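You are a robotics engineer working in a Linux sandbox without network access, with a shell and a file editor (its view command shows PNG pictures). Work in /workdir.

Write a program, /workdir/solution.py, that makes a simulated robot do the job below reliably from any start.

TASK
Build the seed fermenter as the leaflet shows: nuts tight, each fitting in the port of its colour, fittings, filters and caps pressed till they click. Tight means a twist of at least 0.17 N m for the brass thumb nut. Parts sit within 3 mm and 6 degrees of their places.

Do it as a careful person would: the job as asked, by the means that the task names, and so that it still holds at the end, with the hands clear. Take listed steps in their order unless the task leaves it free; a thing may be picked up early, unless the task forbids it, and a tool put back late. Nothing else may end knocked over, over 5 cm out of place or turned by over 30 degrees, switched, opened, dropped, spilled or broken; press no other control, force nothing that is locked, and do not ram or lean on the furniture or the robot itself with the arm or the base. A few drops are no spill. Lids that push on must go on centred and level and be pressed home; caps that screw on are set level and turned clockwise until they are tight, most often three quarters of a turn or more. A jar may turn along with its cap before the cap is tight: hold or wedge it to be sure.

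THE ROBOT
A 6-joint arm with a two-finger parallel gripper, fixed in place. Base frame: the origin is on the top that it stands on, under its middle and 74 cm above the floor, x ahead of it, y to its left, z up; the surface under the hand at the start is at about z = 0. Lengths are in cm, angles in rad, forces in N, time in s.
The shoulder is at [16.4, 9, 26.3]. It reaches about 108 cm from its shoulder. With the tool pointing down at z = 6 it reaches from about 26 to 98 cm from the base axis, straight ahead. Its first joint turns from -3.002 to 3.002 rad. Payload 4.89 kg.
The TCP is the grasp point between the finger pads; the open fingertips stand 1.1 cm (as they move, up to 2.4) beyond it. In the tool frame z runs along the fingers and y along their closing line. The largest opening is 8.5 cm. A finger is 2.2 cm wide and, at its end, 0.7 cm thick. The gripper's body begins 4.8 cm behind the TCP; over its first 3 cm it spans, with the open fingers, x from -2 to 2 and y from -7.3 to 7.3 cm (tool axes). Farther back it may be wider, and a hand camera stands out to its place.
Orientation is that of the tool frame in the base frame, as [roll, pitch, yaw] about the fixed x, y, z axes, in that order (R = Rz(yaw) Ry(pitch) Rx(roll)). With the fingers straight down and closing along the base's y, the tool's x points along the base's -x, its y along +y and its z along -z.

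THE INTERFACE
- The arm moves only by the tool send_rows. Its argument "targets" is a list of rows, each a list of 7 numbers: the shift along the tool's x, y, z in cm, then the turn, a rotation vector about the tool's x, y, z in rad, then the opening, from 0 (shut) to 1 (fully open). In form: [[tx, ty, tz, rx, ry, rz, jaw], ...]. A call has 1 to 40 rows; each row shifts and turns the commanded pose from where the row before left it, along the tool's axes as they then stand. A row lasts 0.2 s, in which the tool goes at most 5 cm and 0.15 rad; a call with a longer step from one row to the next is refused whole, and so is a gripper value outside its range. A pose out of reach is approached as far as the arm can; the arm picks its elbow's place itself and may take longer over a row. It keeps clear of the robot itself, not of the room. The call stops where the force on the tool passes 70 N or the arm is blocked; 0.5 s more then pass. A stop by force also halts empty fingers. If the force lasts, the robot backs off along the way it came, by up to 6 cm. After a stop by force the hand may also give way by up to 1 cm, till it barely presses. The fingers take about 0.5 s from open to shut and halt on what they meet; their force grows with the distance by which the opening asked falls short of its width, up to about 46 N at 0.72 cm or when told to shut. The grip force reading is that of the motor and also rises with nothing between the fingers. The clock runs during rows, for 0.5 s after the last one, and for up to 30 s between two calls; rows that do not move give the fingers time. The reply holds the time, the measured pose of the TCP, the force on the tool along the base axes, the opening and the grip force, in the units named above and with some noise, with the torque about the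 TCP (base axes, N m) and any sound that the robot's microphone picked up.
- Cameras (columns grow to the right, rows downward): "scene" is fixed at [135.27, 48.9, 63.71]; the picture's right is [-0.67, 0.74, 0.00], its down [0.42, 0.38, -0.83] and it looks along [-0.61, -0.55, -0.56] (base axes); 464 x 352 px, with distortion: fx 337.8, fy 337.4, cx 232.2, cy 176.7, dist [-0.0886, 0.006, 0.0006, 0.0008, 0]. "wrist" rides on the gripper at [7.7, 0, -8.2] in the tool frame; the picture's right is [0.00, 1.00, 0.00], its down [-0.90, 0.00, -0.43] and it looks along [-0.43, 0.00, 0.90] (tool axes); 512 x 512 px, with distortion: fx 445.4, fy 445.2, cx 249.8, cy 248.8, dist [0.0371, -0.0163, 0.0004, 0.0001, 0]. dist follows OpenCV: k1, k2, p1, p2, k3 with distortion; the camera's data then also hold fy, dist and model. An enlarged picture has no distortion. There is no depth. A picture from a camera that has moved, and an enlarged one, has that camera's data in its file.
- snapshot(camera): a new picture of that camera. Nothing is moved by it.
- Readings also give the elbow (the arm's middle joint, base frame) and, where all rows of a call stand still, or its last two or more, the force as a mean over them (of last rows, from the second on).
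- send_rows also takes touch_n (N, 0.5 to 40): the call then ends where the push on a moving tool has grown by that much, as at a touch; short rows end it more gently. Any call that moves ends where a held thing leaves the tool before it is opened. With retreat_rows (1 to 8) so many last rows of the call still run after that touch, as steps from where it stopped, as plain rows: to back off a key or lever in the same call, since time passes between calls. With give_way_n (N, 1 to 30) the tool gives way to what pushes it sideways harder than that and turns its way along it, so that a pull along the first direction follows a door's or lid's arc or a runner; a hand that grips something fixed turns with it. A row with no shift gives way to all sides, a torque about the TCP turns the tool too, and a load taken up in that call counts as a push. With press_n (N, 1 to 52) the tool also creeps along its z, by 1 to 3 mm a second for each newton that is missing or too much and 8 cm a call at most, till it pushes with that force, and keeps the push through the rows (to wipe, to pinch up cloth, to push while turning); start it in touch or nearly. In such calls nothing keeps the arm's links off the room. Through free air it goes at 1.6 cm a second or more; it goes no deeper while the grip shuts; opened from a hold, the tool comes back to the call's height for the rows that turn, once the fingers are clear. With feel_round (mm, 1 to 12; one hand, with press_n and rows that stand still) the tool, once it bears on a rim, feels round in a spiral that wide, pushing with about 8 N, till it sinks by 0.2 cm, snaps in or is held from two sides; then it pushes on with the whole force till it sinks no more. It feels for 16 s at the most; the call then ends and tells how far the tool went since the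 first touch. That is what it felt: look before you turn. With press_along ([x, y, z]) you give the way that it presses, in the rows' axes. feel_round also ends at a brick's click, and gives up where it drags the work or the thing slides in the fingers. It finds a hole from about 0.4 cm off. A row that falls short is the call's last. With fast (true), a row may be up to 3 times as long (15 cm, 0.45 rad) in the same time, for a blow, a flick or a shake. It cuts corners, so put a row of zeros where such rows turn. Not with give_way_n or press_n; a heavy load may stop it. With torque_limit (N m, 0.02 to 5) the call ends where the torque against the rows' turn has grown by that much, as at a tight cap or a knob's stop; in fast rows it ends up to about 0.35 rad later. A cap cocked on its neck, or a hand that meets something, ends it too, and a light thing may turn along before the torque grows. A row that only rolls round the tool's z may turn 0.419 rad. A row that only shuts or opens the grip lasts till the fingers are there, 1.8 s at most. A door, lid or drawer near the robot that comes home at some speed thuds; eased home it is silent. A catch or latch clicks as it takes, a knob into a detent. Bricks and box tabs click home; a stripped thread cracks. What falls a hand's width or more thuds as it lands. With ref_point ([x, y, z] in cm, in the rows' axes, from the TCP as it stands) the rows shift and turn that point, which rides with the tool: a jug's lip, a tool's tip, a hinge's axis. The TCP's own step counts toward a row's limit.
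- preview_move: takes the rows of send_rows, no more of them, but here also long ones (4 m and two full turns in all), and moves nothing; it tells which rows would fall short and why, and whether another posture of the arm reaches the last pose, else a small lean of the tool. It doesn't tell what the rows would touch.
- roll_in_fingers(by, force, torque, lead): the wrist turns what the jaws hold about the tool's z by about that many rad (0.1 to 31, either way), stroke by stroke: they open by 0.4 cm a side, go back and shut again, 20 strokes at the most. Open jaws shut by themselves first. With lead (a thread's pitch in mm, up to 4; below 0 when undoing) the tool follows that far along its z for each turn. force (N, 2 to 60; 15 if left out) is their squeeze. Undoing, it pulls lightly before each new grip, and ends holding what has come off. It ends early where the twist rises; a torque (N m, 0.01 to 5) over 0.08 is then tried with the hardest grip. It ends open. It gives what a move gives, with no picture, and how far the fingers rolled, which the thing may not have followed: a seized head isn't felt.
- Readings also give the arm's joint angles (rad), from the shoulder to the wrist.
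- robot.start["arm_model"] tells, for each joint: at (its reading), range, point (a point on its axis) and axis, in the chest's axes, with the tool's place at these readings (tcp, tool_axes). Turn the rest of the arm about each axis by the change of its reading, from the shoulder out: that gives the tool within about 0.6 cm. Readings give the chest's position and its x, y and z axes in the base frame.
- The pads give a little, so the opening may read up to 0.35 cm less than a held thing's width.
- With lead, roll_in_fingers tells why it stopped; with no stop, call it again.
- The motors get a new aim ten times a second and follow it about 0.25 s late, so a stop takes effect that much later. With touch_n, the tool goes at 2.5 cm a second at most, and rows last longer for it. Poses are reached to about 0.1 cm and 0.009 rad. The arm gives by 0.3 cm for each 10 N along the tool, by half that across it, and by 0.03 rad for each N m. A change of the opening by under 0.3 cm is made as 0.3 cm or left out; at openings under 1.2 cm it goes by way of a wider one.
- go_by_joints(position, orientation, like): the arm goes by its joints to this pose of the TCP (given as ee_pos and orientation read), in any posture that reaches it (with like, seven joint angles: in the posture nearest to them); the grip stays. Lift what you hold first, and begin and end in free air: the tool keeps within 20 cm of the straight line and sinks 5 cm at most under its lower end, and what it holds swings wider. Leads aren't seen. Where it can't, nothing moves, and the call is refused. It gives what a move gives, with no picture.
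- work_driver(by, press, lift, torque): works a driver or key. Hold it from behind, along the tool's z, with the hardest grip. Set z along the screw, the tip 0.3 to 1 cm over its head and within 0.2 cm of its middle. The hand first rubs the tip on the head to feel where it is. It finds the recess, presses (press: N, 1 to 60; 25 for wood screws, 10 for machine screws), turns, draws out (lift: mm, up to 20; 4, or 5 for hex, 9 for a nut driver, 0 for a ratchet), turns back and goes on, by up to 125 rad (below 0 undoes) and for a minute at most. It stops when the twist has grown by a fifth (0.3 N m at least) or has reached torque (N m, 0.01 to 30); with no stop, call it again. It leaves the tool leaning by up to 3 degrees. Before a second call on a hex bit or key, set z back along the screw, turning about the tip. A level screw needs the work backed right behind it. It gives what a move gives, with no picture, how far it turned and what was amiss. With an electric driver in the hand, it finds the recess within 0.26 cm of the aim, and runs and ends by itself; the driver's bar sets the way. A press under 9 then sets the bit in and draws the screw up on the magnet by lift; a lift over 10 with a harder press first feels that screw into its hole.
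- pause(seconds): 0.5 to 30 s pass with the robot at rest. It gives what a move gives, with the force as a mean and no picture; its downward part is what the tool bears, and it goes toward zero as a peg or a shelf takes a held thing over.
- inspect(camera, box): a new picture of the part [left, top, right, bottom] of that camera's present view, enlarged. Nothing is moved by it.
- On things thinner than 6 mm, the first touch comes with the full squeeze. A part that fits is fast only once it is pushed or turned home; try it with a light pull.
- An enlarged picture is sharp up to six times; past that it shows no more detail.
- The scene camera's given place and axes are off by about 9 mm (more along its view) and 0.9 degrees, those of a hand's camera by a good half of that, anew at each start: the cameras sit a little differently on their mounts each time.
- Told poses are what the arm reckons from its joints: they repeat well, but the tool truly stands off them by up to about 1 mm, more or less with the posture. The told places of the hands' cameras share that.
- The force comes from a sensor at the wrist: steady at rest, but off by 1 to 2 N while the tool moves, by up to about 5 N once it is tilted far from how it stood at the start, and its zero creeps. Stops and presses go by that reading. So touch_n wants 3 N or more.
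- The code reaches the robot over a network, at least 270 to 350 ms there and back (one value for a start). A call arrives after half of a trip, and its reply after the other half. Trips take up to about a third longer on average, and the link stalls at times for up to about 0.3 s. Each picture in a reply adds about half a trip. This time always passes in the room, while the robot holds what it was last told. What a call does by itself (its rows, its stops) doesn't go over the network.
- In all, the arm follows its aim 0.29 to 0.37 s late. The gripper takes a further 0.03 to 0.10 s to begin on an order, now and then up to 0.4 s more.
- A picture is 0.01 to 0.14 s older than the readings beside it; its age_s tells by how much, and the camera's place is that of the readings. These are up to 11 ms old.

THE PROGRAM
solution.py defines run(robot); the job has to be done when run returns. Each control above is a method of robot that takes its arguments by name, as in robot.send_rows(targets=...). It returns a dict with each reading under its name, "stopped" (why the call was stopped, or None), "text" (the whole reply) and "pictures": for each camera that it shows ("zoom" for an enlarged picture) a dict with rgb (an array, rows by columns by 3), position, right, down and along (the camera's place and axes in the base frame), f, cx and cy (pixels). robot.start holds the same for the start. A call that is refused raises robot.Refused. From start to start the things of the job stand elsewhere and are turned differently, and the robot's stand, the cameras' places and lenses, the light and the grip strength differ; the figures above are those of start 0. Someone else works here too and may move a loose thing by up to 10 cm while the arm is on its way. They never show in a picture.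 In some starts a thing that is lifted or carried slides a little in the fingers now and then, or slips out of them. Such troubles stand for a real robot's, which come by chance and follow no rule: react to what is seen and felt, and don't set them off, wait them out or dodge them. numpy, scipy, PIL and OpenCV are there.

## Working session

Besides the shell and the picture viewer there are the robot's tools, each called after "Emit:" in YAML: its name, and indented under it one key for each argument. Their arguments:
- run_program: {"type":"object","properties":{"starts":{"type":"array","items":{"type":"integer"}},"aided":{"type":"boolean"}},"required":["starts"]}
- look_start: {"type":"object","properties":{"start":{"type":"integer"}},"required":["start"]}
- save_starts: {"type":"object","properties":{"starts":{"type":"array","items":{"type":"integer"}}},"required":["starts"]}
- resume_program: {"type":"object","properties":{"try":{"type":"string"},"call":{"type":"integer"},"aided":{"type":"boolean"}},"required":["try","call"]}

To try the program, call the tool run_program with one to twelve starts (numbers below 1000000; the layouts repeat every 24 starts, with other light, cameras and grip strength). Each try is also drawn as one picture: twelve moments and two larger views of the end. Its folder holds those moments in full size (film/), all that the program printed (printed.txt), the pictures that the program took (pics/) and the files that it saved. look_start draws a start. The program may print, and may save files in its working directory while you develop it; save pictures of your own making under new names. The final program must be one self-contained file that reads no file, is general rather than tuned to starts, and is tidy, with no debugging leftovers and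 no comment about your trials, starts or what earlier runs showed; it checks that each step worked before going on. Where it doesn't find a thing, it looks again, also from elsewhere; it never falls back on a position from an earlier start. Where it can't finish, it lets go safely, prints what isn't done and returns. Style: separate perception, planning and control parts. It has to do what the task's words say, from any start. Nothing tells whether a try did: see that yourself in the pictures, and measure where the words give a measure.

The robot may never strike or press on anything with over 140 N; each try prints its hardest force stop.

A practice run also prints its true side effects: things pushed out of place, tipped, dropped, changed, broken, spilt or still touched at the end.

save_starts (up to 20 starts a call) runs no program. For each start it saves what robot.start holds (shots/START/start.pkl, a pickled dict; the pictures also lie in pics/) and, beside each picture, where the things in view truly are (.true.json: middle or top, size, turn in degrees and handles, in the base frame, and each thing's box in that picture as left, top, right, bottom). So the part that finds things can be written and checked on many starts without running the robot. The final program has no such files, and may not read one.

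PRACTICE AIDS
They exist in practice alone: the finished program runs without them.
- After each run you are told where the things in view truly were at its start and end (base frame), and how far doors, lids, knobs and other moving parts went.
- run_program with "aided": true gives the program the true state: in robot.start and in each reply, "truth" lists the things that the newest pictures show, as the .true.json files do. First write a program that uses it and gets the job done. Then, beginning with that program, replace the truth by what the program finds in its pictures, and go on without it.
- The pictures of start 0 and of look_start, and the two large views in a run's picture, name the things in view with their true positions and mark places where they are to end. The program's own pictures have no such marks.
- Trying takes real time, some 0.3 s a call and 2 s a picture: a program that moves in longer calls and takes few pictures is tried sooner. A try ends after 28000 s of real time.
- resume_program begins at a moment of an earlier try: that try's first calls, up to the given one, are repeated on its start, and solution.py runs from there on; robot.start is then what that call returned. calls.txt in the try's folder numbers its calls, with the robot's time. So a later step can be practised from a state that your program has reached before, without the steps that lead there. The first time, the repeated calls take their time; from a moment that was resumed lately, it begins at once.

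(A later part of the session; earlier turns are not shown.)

Emit:
run_program:
  starts: [127,60,61,62,63,64,65,66,67,68,69,70]

```text
start 127: the program ran to its end; ended at 435 s after 189 calls; force stops 0; side effects: none; picture: runs/045_start127/film.png
truly, at the start (base frame, cm): fermenter vessel middle [69.3, -0.7, 7.5], turned 176.0 degrees; steel turbine middle [82.2, 10.3, 1.2], turned -180.0 degrees; white spacer sleeve middle [80.2, 15.0, 1.0], turned -148.0 degrees; teal impeller middle [97.0, 14.8, 1.2], turned -173.0 degrees; red seal ring middle [108.9, -0.8, 0.6], turned 160.0 degrees; beige head plate middle [92.5, -2.7, 1.7], turned 180.0 degrees; purple spindle cap middle [103.5, 16.6, 0.7], turned 166.0 degrees; brass thumb nut middle [55.8, -5.0, 0.9], turned 162.0 degrees; brass thumb nut middle [64.9, 11.9, 0.9], turned 178.0 degrees; brass thumb nut middle [57.4, 2.1, 0.9], turned 154.0 degrees; red acidity probe middle [36.6, -17.5, 7.1], turned 170.0 degrees; blue oxygen probe middle [53.9, -20.6, 7.1], turned 170.0 degrees; yellow temperature sensor middle [40.9, -18.3, 7.0], turned 170.0 degrees; green air sparger middle [32.2, -16.7, 7.5], turned 170.0 degrees; orange sample pipe middle [49.6, -19.8, 7.0], turned 170.0 degrees; black blanking bung middle [58.2, -21.4, 9.8], turned 170.0 degrees
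truly, at the end (base frame, cm): fermenter vessel middle [69.3, -0.7, 7.5], turned 176.0 degrees; steel turbine middle [82.2, 10.3, 1.2], turned -180.0 degrees; white spacer sleeve middle [80.2, 15.0, 1.0], turned -148.0 degrees; teal impeller middle [97.0, 14.8, 1.2], turned -173.0 degrees; red seal ring middle [108.9, -0.8, 0.6], turned 160.0 degrees; beige head plate middle [92.5, -2.7, 1.7], turned 180.0 degrees; purple spindle cap middle [103.5, 16.6, 0.7], turned 166.0 degrees; brass thumb nut middle [55.8, -5.0, 0.9], turned 162.0 degrees; brass thumb nut middle [64.9, 11.9, 0.9], turned 178.0 degrees; brass thumb nut middle [57.4, 2.1, 0.9], turned 154.0 degrees; red acidity probe middle [36.6, -17.5, 7.1], turned 170.0 degrees; blue oxygen probe middle [53.9, -20.6, 7.1], turned 170.0 degrees; yellow temperature sensor middle [40.9, -18.3, 7.0], turned 170.0 degrees; green air sparger middle [32.2, -16.7, 7.5], turned 170.0 degrees; orange sample pipe middle [49.6, -19.8, 7.0], turned 170.0 degrees; black blanking bung middle [58.2, -21.4, 9.8], turned 170.0 degrees
Stopped, as the spindle is not felt where it is seen. Not done: all parts.

start 60: the program ran to its end; ended at 1448 s after 759 calls; force stops 0; side effects: none; picture: runs/045_start60/film.png
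truly, at the start (base frame, cm): fermenter vessel middle [71.5, 0.8, 7.5], turned -164.0 degrees; steel turbine middle [75.9, 14.9, 1.2], turned -175.0 degrees; white spacer sleeve middle [94.7, 14.4, 1.0], turned 151.0 degrees; teal impeller middle [97.8, 8.5, 1.2], turned 155.0 degrees; red seal ring middle [110.2, -2.3, 0.6], turned -163.0 degrees; beige head plate middle [92.7, -4.7, 1.7], turned 161.0 degrees; purple spindle cap middle [108.9, 10.9, 0.7], turned -158.0 degrees; brass thumb nut middle [58.7, 6.2, 0.9], turned 169.0 degrees; brass thumb nut middle [55.8, -5.4, 0.9], turned -150.0 degrees; brass thumb nut middle [51.6, -0.5, 0.9], turned -144.0 degrees; red acidity probe middle [32.8, -13.3, 7.1], turned 174.0 degrees; blue oxygen probe middle [50.3, -15.2, 7.1], turned 174.0 degrees; yellow temperature sensor middle [37.2, -13.8, 7.0], turned 174.0 degrees; green air sparger middle [28.4, -12.9, 7.5], turned 174.0 degrees; orange sample pipe middle [45.9, -14.7, 7.0], turned 174.0 degrees; black blanking bung middle [54.7, -15.7, 9.8], turned 174.0 degrees
truly, at the end (base frame, cm): fermenter vessel middle [71.5, 0.8, 7.5], turned -164.0 degrees; steel turbine middle [71.5, 0.8, 5.2], turned -174.0 degrees; beige head plate middle [71.7, -0.3, 14.5], turned -164.0 degrees; brass thumb nut middle [76.5, 5.1, 14.8], turned 172.0 degrees; brass thumb nut middle [73.3, -5.6, 14.8], turned 155.0 degrees; brass thumb nut middle [65.0, 1.8, 14.8], turned 24.0 degrees; red acidity probe middle [74.0, -1.8, 11.9], turned -110.0 degrees; blue oxygen probe middle [70.6, -2.7, 11.9], turned -165.0 degrees; yellow temperature sensor middle [74.8, 1.6, 11.8], turned -148.0 degrees; green air sparger middle [68.1, -0.3, 12.3], turned -140.0 degrees; orange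 sample pipe middle [72.3, 4.1, 11.8], turned -141.0 degrees; black blanking bung middle [69.0, 3.1, 14.5], turned -161.0 degrees; green inlet filter middle [68.1, -0.3, 19.5], turned -177.0 degrees; orange sample cap middle [72.3, 4.1, 17.9], turned 149.0 degrees; finned condenser middle [71.5, 0.7, 18.2], turned -156.0 degrees; white exhaust filter middle [71.4, 0.7, 22.4], turned -156.0 degrees
The fermenter is built.

start 61: the program ran to its end; ended at 741 s after 343 calls; force stops 0; side effects: none; picture: runs/045_start61/film.png
truly, at the start (base frame, cm): fermenter vessel middle [70.9, 0.6, 7.5], turned -169.0 degrees; steel turbine middle [84.9, 14.5, 1.2], turned -153.0 degrees; white spacer sleeve middle [88.3, 6.7, 1.0], turned -142.0 degrees; teal impeller middle [97.3, 9.2, 1.2], turned 143.0 degrees; red seal ring middle [110.7, -5.1, 0.6], turned 170.0 degrees; beige head plate middle [93.5, -5.3, 1.7], turned 166.0 degrees; purple spindle cap middle [98.6, 16.6, 0.7], turned -174.0 degrees; brass thumb nut middle [71.6, 16.0, 0.9], turned -159.0 degrees; brass thumb nut middle [55.5, -8.6, 0.9], turned 154.0 degrees; brass thumb nut middle [48.3, 14.0, 0.9], turned 174.0 degrees; red acidity probe middle [35.5, -20.1, 7.1], turned -171.0 degrees; blue oxygen probe middle [52.9, -17.5, 7.1], turned -171.0 degrees; yellow temperature sensor middle [39.9, -19.4, 7.0], turned -171.0 degrees; green air sparger middle [31.2, -20.7, 7.5], turned -171.0 degrees; orange sample pipe middle [48.6, -18.1, 7.0], turned -171.0 degrees; black blanking bung middle [57.3, -16.8, 9.8], turned -171.0 degrees
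truly, at the end (base frame, cm): fermenter vessel middle [70.9, 0.6, 7.5], turned -169.0 degrees; steel turbine middle [70.9, 0.6, 5.2], turned -170.0 degrees; teal impeller middle [70.6, 0.5, 9.6], turned -168.0 degrees; red seal ring middle [70.9, 0.6, 12.2], turned 171.0 degrees; beige head plate middle [71.1, -0.4, 14.5], turned -169.0 degrees; brass thumb nut middle [76.2, 4.4, 15.4], turned -168.0 degrees; brass thumb nut middle [72.1, -5.9, 15.4], turned 164.0 degrees; brass thumb nut middle [61.9, 4.4, 0.9], turned 177.0 degrees; red acidity probe middle [35.5, -20.1, 7.1], turned -171.0 degrees; blue oxygen probe middle [52.9, -17.5, 7.1], turned -171.0 degrees; yellow temperature sensor middle [39.9, -19.4, 7.0], turned -171.0 degrees; green air sparger middle [31.2, -20.7, 7.5], turned -171.0 degrees; orange sample pipe middle [48.6, -18.1, 7.0], turned -171.0 degrees; black blanking bung middle [57.3, -16.8, 9.8], turned -171.0 degrees; green inlet filter middle [55.6, 12.5, 1.5], turned -166.0 degrees; finned condenser middle [44.2, -18.8, 11.2], turned -171.0 degrees
Stopped, as the thumb nut is not found. Not done: thumb nut, blanking bung, acidity probe, oxygen probe, temperature sensor, air sparger, sample pipe, condenser, sample cap, inlet filter, exhaust filter.

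start 62: the program ran to its end; ended at 1476 s after 757 calls; force stops 0; side effects: none; picture: runs/045_start62/film.png
truly, at the start (base frame, cm): fermenter vessel middle [69.5, -0.8, 7.5], turned -175.0 degrees; steel turbine middle [94.0, -0.3, 1.2], turned 156.0 degrees; white spacer sleeve middle [87.2, 2.1, 1.0], turned -147.0 degrees; teal impeller middle [99.6, 9.8, 1.2], turned -171.0 degrees; red seal ring middle [107.7, -2.2, 0.6], turned 170.0 degrees; beige head plate middle [90.2, -15.4, 1.7], turned -171.0 degrees; purple spindle cap middle [109.1, 13.1, 0.7], turned 166.0 degrees; brass thumb nut middle [67.5, 14.9, 0.9], turned 154.0 degrees; brass thumb nut middle [53.3, 5.0, 0.9], turned -161.0 degrees; brass thumb nut middle [52.8, 14.9, 0.9], turned -161.0 degrees; red acidity probe middle [31.8, -11.7, 7.1], turned -169.0 degrees; blue oxygen probe middle [49.0, -8.2, 7.1], turned -169.0 degrees; yellow temperature sensor middle [36.1, -10.9, 7.0], turned -169.0 degrees; green air sparger middle [27.5, -12.6, 7.5], turned -169.0 degrees; orange sample pipe middle [44.7, -9.1, 7.0], turned -169.0 degrees; black blanking bung middle [53.4, -7.4, 9.8], turned -169.0 degrees
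truly, at the end (base frame, cm): fermenter vessel middle [69.4, -0.9, 7.5], turned -176.0 degrees; steel turbine middle [69.4, -0.9, 5.2], turned 119.0 degrees; white spacer sleeve middle [69.4, -0.9, 7.4], turned -148.0 degrees; beige head plate middle [69.4, -1.9, 14.5], turned -176.0 degrees; brass thumb nut middle [75.2, 2.4, 14.8], turned 146.0 degrees; brass thumb nut middle [69.9, -7.5, 14.8], turned 119.0 degrees; brass thumb nut middle [63.2, 1.5, 14.8], turned -17.0 degrees; red acidity probe middle [71.3, -3.8, 11.9], turned -124.0 degrees; blue oxygen probe middle [67.8, -4.1, 11.9], turned -160.0 degrees; yellow temperature sensor middle [72.8, -0.7, 11.8], turned -139.0 degrees; green air sparger middle [65.9, -1.2, 12.3], turned -124.0 degrees; orange sample pipe middle [70.9, 2.2, 11.8], turned -149.0 degrees; black blanking bung middle [67.4, 1.9, 14.5], turned -150.0 degrees; green inlet filter middle [65.8, -1.2, 19.5], turned 138.0 degrees; orange sample cap middle [70.9, 2.2, 17.9], turned 157.0 degrees; finned condenser middle [69.3, -0.9, 18.2], turned -144.0 degrees
The fermenter is built.

start 63: the program ran to its end; ended at 1417 s after 791 calls; force stops 0; side effects: none; picture: runs/045_start63/film.png
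truly, at the start (base frame, cm): fermenter vessel middle [75.2, -4.6, 7.5], turned 176.0 degrees; steel turbine middle [80.1, 10.3, 1.2], turned -180.0 degrees; white spacer sleeve middle [87.1, 6.0, 1.0], turned 152.0 degrees; teal impeller middle [97.1, 13.6, 1.2], turned -153.0 degrees; red seal ring middle [110.5, -3.5, 0.6], turned 163.0 degrees; beige head plate middle [94.5, -9.8, 1.7], turned 176.0 degrees; purple spindle cap middle [97.9, 1.3, 0.7], turned 165.0 degrees; brass thumb nut middle [57.6, -6.4, 0.9], turned 165.0 degrees; brass thumb nut middle [59.6, 0.1, 0.9], turned -152.0 degrees; brass thumb nut middle [55.2, 2.4, 0.9], turned 176.0 degrees; red acidity probe middle [40.1, -20.9, 7.1], turned -165.0 degrees; blue oxygen probe middle [57.1, -16.4, 7.1], turned -165.0 degrees; yellow temperature sensor middle [44.3, -19.8, 7.0], turned -165.0 degrees; green air sparger middle [35.8, -22.0, 7.5], turned -165.0 degrees; orange sample pipe middle [52.8, -17.5, 7.0], turned -165.0 degrees; black blanking bung middle [61.3, -15.3, 9.8], turned -165.0 degrees
truly, at the end (base frame, cm): fermenter vessel middle [75.2, -4.7, 7.5], turned 175.0 degrees; steel turbine middle [75.2, -4.7, 5.2], turned 175.0 degrees; white spacer sleeve middle [75.2, -4.7, 7.4], turned 142.0 degrees; beige head plate middle [75.1, -5.7, 14.5], turned 175.0 degrees; brass thumb nut middle [74.6, -11.2, 14.8], turned 98.0 degrees; brass thumb nut middle [81.4, -2.4, 14.8], turned -148.0 degrees; brass thumb nut middle [69.5, -1.4, 14.8], turned 19.0 degrees; red acidity probe middle [76.6, -7.9, 11.9], turned -131.0 degrees; blue oxygen probe middle [73.1, -7.6, 11.9], turned -150.0 degrees; yellow temperature sensor middle [78.6, -5.1, 11.8], turned -135.0 degrees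; green air sparger middle [71.7, -4.4, 12.3], turned -121.0 degrees; orange sample pipe middle [77.2, -1.9, 11.8], turned -145.0 degrees; black blanking bung middle [73.7, -1.5, 14.5], turned -151.0 degrees; green inlet filter middle [71.6, -4.4, 19.6], turned -136.0 degrees; orange sample cap middle [77.2, -1.9, 17.9], turned -176.0 degrees; finned condenser middle [75.1, -4.7, 18.2], turned -143.0 degrees
The fermenter is built.

start 64: the program ran to its end; ended at 628 s after 163 calls; force stops 0; side effects: none; picture: runs/045_start64/film.png
truly, at the start (base frame, cm): fermenter vessel middle [71.9, -7.2, 7.5], turned 161.0 degrees; steel turbine middle [83.1, 11.9, 1.2], turned -143.0 degrees; white spacer sleeve middle [92.3, 11.8, 1.0], turned 150.0 degrees; teal impeller middle [97.9, 5.6, 1.2], turned -156.0 degrees; red seal ring middle [109.2, -3.4, 0.6], turned 179.0 degrees; beige head plate middle [91.7, -9.0, 1.7], turned -174.0 degrees; purple spindle cap middle [97.1, 14.6, 0.7], turned 155.0 degrees; brass thumb nut middle [64.0, 10.5, 0.9], turned -149.0 degrees; brass thumb nut middle [52.6, 0.6, 0.9], turned 153.0 degrees; brass thumb nut middle [48.8, 5.3, 0.9], turned 170.0 degrees; red acidity probe middle [30.6, -12.5, 7.1], turned -165.0 degrees; blue oxygen probe middle [47.6, -8.0, 7.1], turned -165.0 degrees; yellow temperature sensor middle [34.9, -11.4, 7.0], turned -165.0 degrees; green air sparger middle [26.4, -13.6, 7.5], turned -165.0 degrees; orange sample pipe middle [43.4, -9.1, 7.0], turned -165.0 degrees; black blanking bung middle [51.9, -6.8, 9.8], turned -165.0 degrees
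truly, at the end (base frame, cm): fermenter vessel middle [71.9, -7.2, 7.5], turned 161.0 degrees; steel turbine middle [71.9, -7.1, 5.2], turned -135.0 degrees; white spacer sleeve middle [71.9, -7.2, 7.4], turned 131.0 degrees; teal impeller middle [118.3, 12.3, 1.2], turned 78.0 degrees; red seal ring middle [109.2, -3.4, 0.6], turned 179.0 degrees; beige head plate middle [91.7, -9.0, 1.7], turned -174.0 degrees; purple spindle cap middle [97.1, 14.6, 0.7], turned 155.0 degrees; brass thumb nut middle [64.0, 10.5, 0.9], turned -149.0 degrees; brass thumb nut middle [52.6, 0.6, 0.9], turned 153.0 degrees; brass thumb nut middle [48.8, 5.3, 0.9], turned 170.0 degrees; red acidity probe middle [30.6, -12.5, 7.1], turned -165.0 degrees; blue oxygen probe middle [47.6, -8.0, 7.1], turned -165.0 degrees; yellow temperature sensor middle [34.9, -11.4, 7.0], turned -165.0 degrees; green air sparger middle [26.4, -13.6, 7.5], turned -165.0 degrees; orange sample pipe middle [43.4, -9.1, 7.0], turned -165.0 degrees; black blanking bung middle [51.9, -6.8, 9.8], turned -165.0 degrees
Stopped, as the impeller cannot be reached. Not done: impeller, spindle cap, seal ring, head plate, thumb nut, blanking bung, acidity probe, oxygen probe, temperature sensor, air sparger, sample pipe, condenser, sample cap, inlet filter, exhaust filter.

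start 65: the program ran to its end; ended at 1836 s after 864 calls; force stops 0; side effects: none; picture: runs/045_start65/film.png
truly, at the start (base frame, cm): fermenter vessel middle [71.3, -2.2, 7.5], turned 164.0 degrees; steel turbine middle [84.6, 12.6, 1.2], turned -178.0 degrees; white spacer sleeve middle [86.5, 7.3, 1.0], turned -160.0 degrees; teal impeller middle [97.5, 12.2, 1.2], turned 147.0 degrees; red seal ring middle [109.2, -0.2, 0.6], turned -154.0 degrees; beige head plate middle [90.7, -5.3, 1.7], turned 173.0 degrees; purple spindle cap middle [105.4, 14.0, 0.7], turned 160.0 degrees; brass thumb nut middle [63.8, 12.8, 0.9], turned -160.0 degrees; brass thumb nut middle [53.6, 3.3, 0.9], turned 150.0 degrees; brass thumb nut middle [49.1, 5.1, 0.9], turned 175.0 degrees; red acidity probe middle [31.7, -9.7, 7.1], turned 177.0 degrees; blue oxygen probe middle [49.3, -10.7, 7.1], turned 177.0 degrees; yellow temperature sensor middle [36.1, -9.9, 7.0], turned 177.0 degrees; green air sparger middle [27.3, -9.4, 7.5], turned 177.0 degrees; orange sample pipe middle [44.9, -10.4, 7.0], turned 177.0 degrees; black blanking bung middle [53.7, -10.9, 9.8], turned 177.0 degrees
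truly, at the end (base frame, cm): fermenter vessel middle [71.3, -2.2, 7.5], turned 162.0 degrees; steel turbine middle [71.3, -2.2, 5.2], turned 158.0 degrees; beige head plate middle [70.9, -3.2, 14.5], turned 162.0 degrees; brass thumb nut middle [77.8, -1.4, 14.9], turned -28.0 degrees; brass thumb nut middle [69.3, -8.5, 14.8], turned 81.0 degrees; brass thumb nut middle [66.4, 2.3, 14.8], turned -43.0 degrees; red acidity probe middle [71.9, -5.6, 11.9], turned -141.0 degrees; blue oxygen probe middle [68.6, -4.6, 11.9], turned 158.0 degrees; yellow temperature sensor middle [74.5, -3.3, 11.8], turned -157.0 degrees; green air sparger middle [67.9, -1.2, 12.3], turned -136.0 degrees; orange sample pipe middle [73.8, 0.1, 11.8], turned -161.0 degrees; black blanking bung middle [70.5, 1.2, 14.5], turned -166.0 degrees; green inlet filter middle [67.9, -1.1, 19.5], turned -179.0 degrees; orange sample cap middle [73.8, 0.1, 17.9], turned -163.0 degrees; finned condenser middle [71.2, -2.2, 18.2], turned -156.0 degrees; white exhaust filter middle [71.2, -2.2, 22.4], turned 148.0 degrees
The fermenter is built.

start 66: the program ran to its end; ended at 1409 s after 764 calls; force stops 0; side effects: none; picture: runs/045_start66/film.png
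truly, at the start (base frame, cm): fermenter vessel middle [72.6, -5.8, 7.5], turned 170.0 degrees; steel turbine middle [78.9, 10.3, 1.2], turned -180.0 degrees; white spacer sleeve middle [92.9, 17.1, 1.0], turned -172.0 degrees; teal impeller middle [100.9, 14.8, 1.2], turned -172.0 degrees; red seal ring middle [110.0, 1.4, 0.6], turned -152.0 degrees; beige head plate middle [92.1, -6.1, 1.7], turned -171.0 degrees; purple spindle cap middle [94.9, 13.2, 0.7], turned -148.0 degrees; brass thumb nut middle [59.6, 1.8, 0.9], turned 155.0 degrees; brass thumb nut middle [62.5, 8.7, 0.9], turned -180.0 degrees; brass thumb nut middle [47.6, 5.1, 0.9], turned -172.0 degrees; red acidity probe middle [32.8, -16.2, 7.1], turned -179.0 degrees; blue oxygen probe middle [50.4, -15.8, 7.1], turned -179.0 degrees; yellow temperature sensor middle [37.2, -16.1, 7.0], turned -179.0 degrees; green air sparger middle [28.4, -16.3, 7.5], turned -179.0 degrees; orange sample pipe middle [46.0, -15.9, 7.0], turned -179.0 degrees; black blanking bung middle [54.8, -15.7, 9.8], turned -179.0 degrees
truly, at the end (base frame, cm): fermenter vessel middle [72.5, -5.7, 7.5], turned 169.0 degrees; steel turbine middle [72.5, -5.7, 5.2], turned 165.0 degrees; beige head plate middle [72.2, -6.6, 14.5], turned 169.0 degrees; brass thumb nut middle [71.2, -12.2, 14.8], turned 114.0 degrees; brass thumb nut middle [78.9, -4.1, 14.8], turned 174.0 degrees; brass thumb nut middle [67.1, -1.9, 14.8], turned 105.0 degrees; red acidity probe middle [73.6, -9.0, 11.9], turned -134.0 degrees; blue oxygen probe middle [70.1, -8.3, 11.9], turned -164.0 degrees; yellow temperature sensor middle [75.9, -6.3, 11.8], turned -147.0 degrees; green air sparger middle [69.0, -5.0, 12.3], turned -128.0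 degrees; orange sample pipe middle [74.7, -3.0, 11.8], turned -154.0 degrees; black blanking bung middle [71.3, -2.4, 14.5], turned -160.0 degrees; green inlet filter middle [69.0, -5.0, 19.6], turned 147.0 degrees; orange sample cap middle [74.7, -3.0, 17.9], turned -166.0 degrees; finned condenser middle [72.4, -5.7, 18.2], turned -150.0 degrees; white exhaust filter middle [72.4, -5.7, 22.4], turned 153.0 degrees
The fermenter is built.

start 67: the program ran to its end; ended at 1407 s after 759 calls; force stops 0; side effects: none; picture: runs/045_start67/film.png
truly, at the start (base frame, cm): fermenter vessel middle [69.9, -5.3, 7.5], turned 175.0 degrees; steel turbine middle [80.0, 8.6, 1.2], turned 169.0 degrees; white spacer sleeve middle [93.3, 5.5, 1.0], turned -175.0 degrees; teal impeller middle [88.7, 5.0, 1.2], turned 174.0 degrees; red seal ring middle [106.3, -1.7, 0.6], turned -168.0 degrees; beige head plate middle [90.4, -9.9, 1.7], turned -176.0 degrees; purple spindle cap middle [93.4, 9.9, 0.7], turned -145.0 degrees; brass thumb nut middle [57.0, -1.6, 0.9], turned -164.0 degrees; brass thumb nut middle [51.2, -3.2, 0.9], turned -178.0 degrees; brass thumb nut middle [44.5, 4.3, 0.9], turned 152.0 degrees; red acidity probe middle [32.0, -16.0, 7.1], turned -169.0 degrees; blue oxygen probe middle [49.3, -12.5, 7.1], turned -169.0 degrees; yellow temperature sensor middle [36.3, -15.2, 7.0], turned -169.0 degrees; green air sparger middle [27.7, -16.9, 7.5], turned -169.0 degrees; orange sample pipe middle [45.0, -13.4, 7.0], turned -169.0 degrees; black blanking bung middle [53.6, -11.7, 9.8], turned -169.0 degrees
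truly, at the end (base frame, cm): fermenter vessel middle [69.8, -5.3, 7.5], turned 175.0 degrees; steel turbine middle [69.8, -5.4, 5.2], turned 171.0 degrees; beige head plate middle [69.7, -6.4, 14.5], turned 175.0 degrees; brass thumb nut middle [69.2, -11.9, 14.8], turned 125.0 degrees; brass thumb nut middle [76.0, -3.1, 14.8], turned -169.0 degrees; brass thumb nut middle [64.1, -2.0, 14.8], turned -55.0 degrees; red acidity probe middle [71.2, -8.6, 11.9], turned -133.0 degrees; blue oxygen probe middle [67.7, -8.3, 11.9], turned -169.0 degrees; yellow temperature sensor middle [73.2, -5.7, 11.8], turned -133.0 degrees; green air sparger middle [66.3, -5.1, 12.3], turned -119.0 degrees; orange sample pipe middle [71.8, -2.5, 11.8], turned -148.0 degrees; black blanking bung middle [68.3, -2.2, 14.5], turned -153.0 degrees; green inlet filter middle [66.2, -5.1, 19.5], turned -175.0 degrees; orange sample cap middle [71.7, -2.5, 17.9], turned 177.0 degrees; finned condenser middle [69.7, -5.4, 18.2], turned -139.0 degrees; white exhaust filter middle [69.7, -5.4, 22.4], turned 139.0 degrees
The fermenter is built.

start 68: the program ran to its end; ended at 1437 s after 798 calls; force stops 0; side effects: none; picture: runs/045_start68/film.png
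truly, at the start (base frame, cm): fermenter vessel middle [71.0, -5.0, 7.5], turned -165.0 degrees; steel turbine middle [78.6, 9.3, 1.2], turned -144.0 degrees; white spacer sleeve middle [88.1, 13.7, 1.0], turned 175.0 degrees; teal impeller middle [85.9, 5.2, 1.2], turned 144.0 degrees; red seal ring middle [111.2, 1.2, 0.6], turned 162.0 degrees; beige head plate middle [93.4, -9.8, 1.7], turned -157.0 degrees; purple spindle cap middle [107.5, 11.3, 0.7], turned 178.0 degrees; brass thumb nut middle [64.8, 12.8, 0.9], turned 162.0 degrees; brass thumb nut middle [50.3, 6.6, 0.9], turned -170.0 degrees; brass thumb nut middle [41.8, 3.8, 0.9], turned -158.0 degrees; red acidity probe middle [30.8, -7.0, 7.1], turned 170.0 degrees; blue oxygen probe middle [48.2, -10.1, 7.1], turned 170.0 degrees; yellow temperature sensor middle [35.2, -7.8, 7.0], turned 170.0 degrees; green air sparger middle [26.5, -6.2, 7.5], turned 170.0 degrees; orange sample pipe middle [43.8, -9.3, 7.0], turned 170.0 degrees; black blanking bung middle [52.5, -10.9, 9.8], turned 170.0 degrees
truly, at the end (base frame, cm): fermenter vessel middle [70.9, -5.0, 7.5], turned -165.0 degrees; steel turbine middle [70.9, -5.0, 5.2], turned -167.0 degrees; beige head plate middle [71.1, -6.1, 14.5], turned -166.0 degrees; brass thumb nut middle [72.6, -11.4, 14.8], turned 84.0 degrees; brass thumb nut middle [76.0, -0.8, 14.8], turned -162.0 degrees; brass thumb nut middle [64.4, -3.8, 14.8], turned 27.0 degrees; red acidity probe middle [73.3, -7.6, 11.9], turned 169.0 degrees; yellow temperature sensor middle [74.3, -4.2, 11.8], turned -166.0 degrees; green air sparger middle [67.5, -6.0, 12.3], turned 144.0 degrees; orange sample pipe middle [71.8, -1.7, 11.8], turned 136.0 degrees; black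 blanking bung middle [68.4, -2.6, 14.5], turned -176.0 degrees; green inlet filter middle [67.5, -6.0, 19.6], turned -174.0 degrees; orange sample cap middle [71.8, -1.7, 17.9], turned -123.0 degrees; finned condenser middle [70.9, -5.1, 18.2], turned -111.0 degrees; white exhaust filter middle [70.8, -5.1, 22.4], turned 160.0 degrees; probe holder middle [39.5, -8.5, 4.6], turned 170.0 degrees
The fermenter is built.

start 69: the program ran to its end; ended at 1762 s after 837 calls; force stops 0; side effects: none; picture: runs/045_start69/film.png
truly, at the start (base frame, cm): fermenter vessel middle [72.3, -3.1, 7.5], turned 171.0 degrees; steel turbine middle [72.4, 13.9, 1.2], turned 147.0 degrees; white spacer sleeve middle [82.4, 15.7, 1.0], turned -176.0 degrees; teal impeller middle [98.1, 11.7, 1.2], turned -154.0 degrees; red seal ring middle [110.5, -5.2, 0.6], turned -170.0 degrees; beige head plate middle [94.4, -1.4, 1.7], turned -174.0 degrees; purple spindle cap middle [107.2, 11.0, 0.7], turned -172.0 degrees; brass thumb nut middle [64.9, 9.5, 0.9], turned -141.0 degrees; brass thumb nut middle [64.3, 16.4, 0.9], turned -166.0 degrees; brass thumb nut middle [54.0, 4.2, 0.9], turned -171.0 degrees; red acidity probe middle [31.9, -7.9, 7.1], turned -173.0 degrees; blue oxygen probe middle [49.4, -5.7, 7.1], turned -173.0 degrees; yellow temperature sensor middle [36.3, -7.3, 7.0], turned -173.0 degrees; green air sparger middle [27.5, -8.4, 7.5], turned -173.0 degrees; orange sample pipe middle [45.0, -6.3, 7.0], turned -173.0 degrees; black blanking bung middle [53.7, -5.2, 9.8], turned -173.0 degrees
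truly, at the end (base frame, cm): fermenter vessel middle [72.2, -3.0, 7.5], turned 171.0 degrees; steel turbine middle [72.2, -3.0, 5.2], turned 116.0 degrees; beige head plate middle [72.0, -4.0, 14.5], turned 171.0 degrees; brass thumb nut middle [78.5, -1.2, 14.8], turned -145.0 degrees; brass thumb nut middle [66.7, 0.6, 14.8], turned -7.0 degrees; brass thumb nut middle [71.2, -9.5, 14.8], turned 102.0 degrees; red acidity probe middle [73.4, -6.3, 11.9], turned -132.0 degrees; blue oxygen probe middle [69.9, -5.8, 11.9], turned -167.0 degrees; yellow temperature sensor middle [75.6, -3.6, 11.8], turned -147.0 degrees; green air sparger middle [68.7, -2.5, 12.3], turned -132.0 degrees; orange sample pipe middle [74.3, -0.3, 11.8], turned -102.0 degrees; black blanking bung middle [70.9, 0.2, 14.5], turned -163.0 degrees; green inlet filter middle [68.7, -2.5, 19.6], turned 170.0 degrees; orange sample cap middle [74.3, -0.3, 17.9], turned -156.0 degrees; finned condenser middle [72.1, -3.0, 18.2], turned -93.0 degrees; white exhaust filter middle [72.1, -3.0, 22.4], turned -144.0 degrees
The fermenter is built.

start 70: the program ran to its end; ended at 1643 s after 828 calls; force stops 0; side effects: none; picture: runs/045_start70/film.png
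truly, at the start (base frame, cm): fermenter vessel middle [72.2, -7.0, 7.5], turned -151.0 degrees; steel turbine middle [82.8, 14.9, 1.2], turned -179.0 degrees; white spacer sleeve middle [79.4, 7.3, 1.0], turned 172.0 degrees; teal impeller middle [97.8, 12.0, 1.2], turned 164.0 degrees; red seal ring middle [109.8, -3.4, 0.6], turned -175.0 degrees; beige head plate middle [94.5, -2.8, 1.7], turned -174.0 degrees; purple spindle cap middle [110.0, 14.0, 0.7], turned -147.0 degrees; brass thumb nut middle [68.2, 12.0, 0.9], turned 156.0 degrees; brass thumb nut middle [57.1, 3.5, 0.9], turned 174.0 degrees; brass thumb nut middle [50.4, 1.3, 0.9], turned -159.0 degrees; red acidity probe middle [32.1, -6.9, 7.1], turned 173.0 degrees; blue oxygen probe middle [49.6, -9.1, 7.1], turned 173.0 degrees; yellow temperature sensor middle [36.5, -7.5, 7.0], turned 173.0 degrees; green air sparger middle [27.8, -6.4, 7.5], turned 173.0 degrees; orange sample pipe middle [45.2, -8.5, 7.0], turned 173.0 degrees; black blanking bung middle [54.0, -9.6, 9.8], turned 173.0 degrees
truly, at the end (base frame, cm): fermenter vessel middle [72.1, -7.0, 7.5], turned -152.0 degrees; beige head plate middle [72.6, -8.0, 14.5], turned -153.0 degrees; brass thumb nut middle [75.2, -12.9, 14.8], turned 55.0 degrees; brass thumb nut middle [76.2, -1.8, 14.8], turned 173.0 degrees; brass thumb nut middle [65.5, -7.3, 14.8], turned 2.0 degrees; red acidity probe middle [75.1, -9.0, 11.9], turned -99.0 degrees; blue oxygen probe middle [72.0, -10.6, 11.9], turned -180.0 degrees; yellow temperature sensor middle [75.3, -5.5, 11.8], turned -160.0 degrees; green air sparger middle [69.0, -8.7, 12.3], turned -165.0 degrees; orange sample pipe middle [72.3, -3.6, 11.8], turned -130.0 degrees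; black blanking bung middle [69.2, -5.2, 14.5], turned -175.0 degrees; green inlet filter middle [69.0, -8.7, 19.5], turned 160.0 degrees; orange sample cap middle [72.3, -3.6, 17.9], turned -155.0 degrees; finned condenser middle [72.1, -7.1, 18.2], turned -170.0 degrees; white exhaust filter middle [72.1, -7.1, 22.4], turned 161.0 degrees
The fermenter is built.
```

```bash
cd /workdir && ls && ls runs | tail -15 && wc -l src/*.py && cat build.sh && cat ed.py && cat rp.py && cat lg.sh
```

```text
a_.py
an1.py
b_.py
bak
base.py
build.sh
c_.py
cal1.py
cal2.py
cal3.py
cal4.py
cal5.py
cal6.py
cfg.json
cl.py
d_.py
dev.py
dev2.py
e1.py
e2.py
e_.py
ed.py
idstat.py
k_.py
keep
lg.sh
lgd.sh
mont.py
mount0.pkl
o1.txt
o2.txt
pics
qs.py
rp.py
runs
shots
solution.py
src
start0
t1.py
t10.py
t11.py
t12.py
t13.py
t2.py
t3.py
t4.py
t5.py
t6.py
t7.py
t8.py
t9.py
v
x1.py
x2.py
x3.py
x4.py
x5.py
x6.py
x7.py
x8.py
044_start129
044_start130
044_start131
045_start127
045_start60
045_start61
045_start62
045_start63
045_start64
045_start65
045_start66
045_start67
045_start68
045_start69
045_start70
   159 src/devtail.py
    89 src/kin.py
    92 src/p0_head.py
   332 src/p1_parts.py
   476 src/p2_vision.py
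   432 src/p3_plan.py
   118 src/p4_control.py
   393 src/p5_job.py
   415 src/p6_build.py
   203 src/vis.py
  2709 total
#!/bin/bash
# build.sh [final] | build.sh '{"stop":"sleeve","resume":[10,120],"script":"x.py"}'
cd /workdir
if [ "$1" = final ]; then cat src/p[0-9]*.py > solution.py; else cat src/p[0-9]*.py src/devtail.py > solution.py; echo "${1:-{\}}" > cfg.json; fi
python3 -m py_compile solution.py && rm -rf __pycache__
def sub(path, old, new, count=1):
    path='/workdir/src/'+path; s=open(path).read()
    assert old in s, (path, old[:60])
    open(path,'w').write(s.replace(old,new) if count==0 else s.replace(old,new,count))
def between(path, a, b, new):
    """replace from the start of a up to (not including) b"""
    path='/workdir/src/'+path; s=open(path).read()
    i=s.index(a); j=s.index(b,i+1) if b else len(s)
    open(path,'w').write(s[:i]+new+s[j:])
# views from the pictures that a (final) try saved
from dev2 import *
import re
def pics(run):
    out={}
    for f in glob.glob(rundir(run)+'/pics/*_zoom.json'):
        d=json.load(open(f)); d['rgb']=cv2.imread(f[:-4]+'png')[...,::-1].copy()
        out[int(os.path.basename(f).split('_')[0])]=View(d,8.5)
    return dict(sorted(out.items()))
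class Shop(Workshop):
    def __init__(s):
        s.eye=Eye.__new__(Eye); s.eye.mount=MOUNT.copy(); s.eye.bench=0.0; s.eye.bench_colour=np.full(3,150.)
        s.things=[Thing(k) for k in (*ALL_PARTS,RACK)]; s.load=None; s.queue=[]
        s.eye.look=lambda *a: s.queue.pop(0)
    def face(s,*a): pass
#!/bin/bash
# lg.sh run[_start] [grep pattern] : compact log
cd /workdir; r=${1%%_*}; s=${1#*_}; [ "$s" = "$1" ] && s='*'
for d in runs/$(printf %03d $r)_start$s; do echo "## $d"
sed -E "s/\[?'[^']*so far[^']*'\]?//" $d/log.txt | grep -E "${2:-.}"  | sed -E 's/ +/ /g; s/\[ /[/g; s/ \]/]/g' | cut -c1-${W:-230}; done
```

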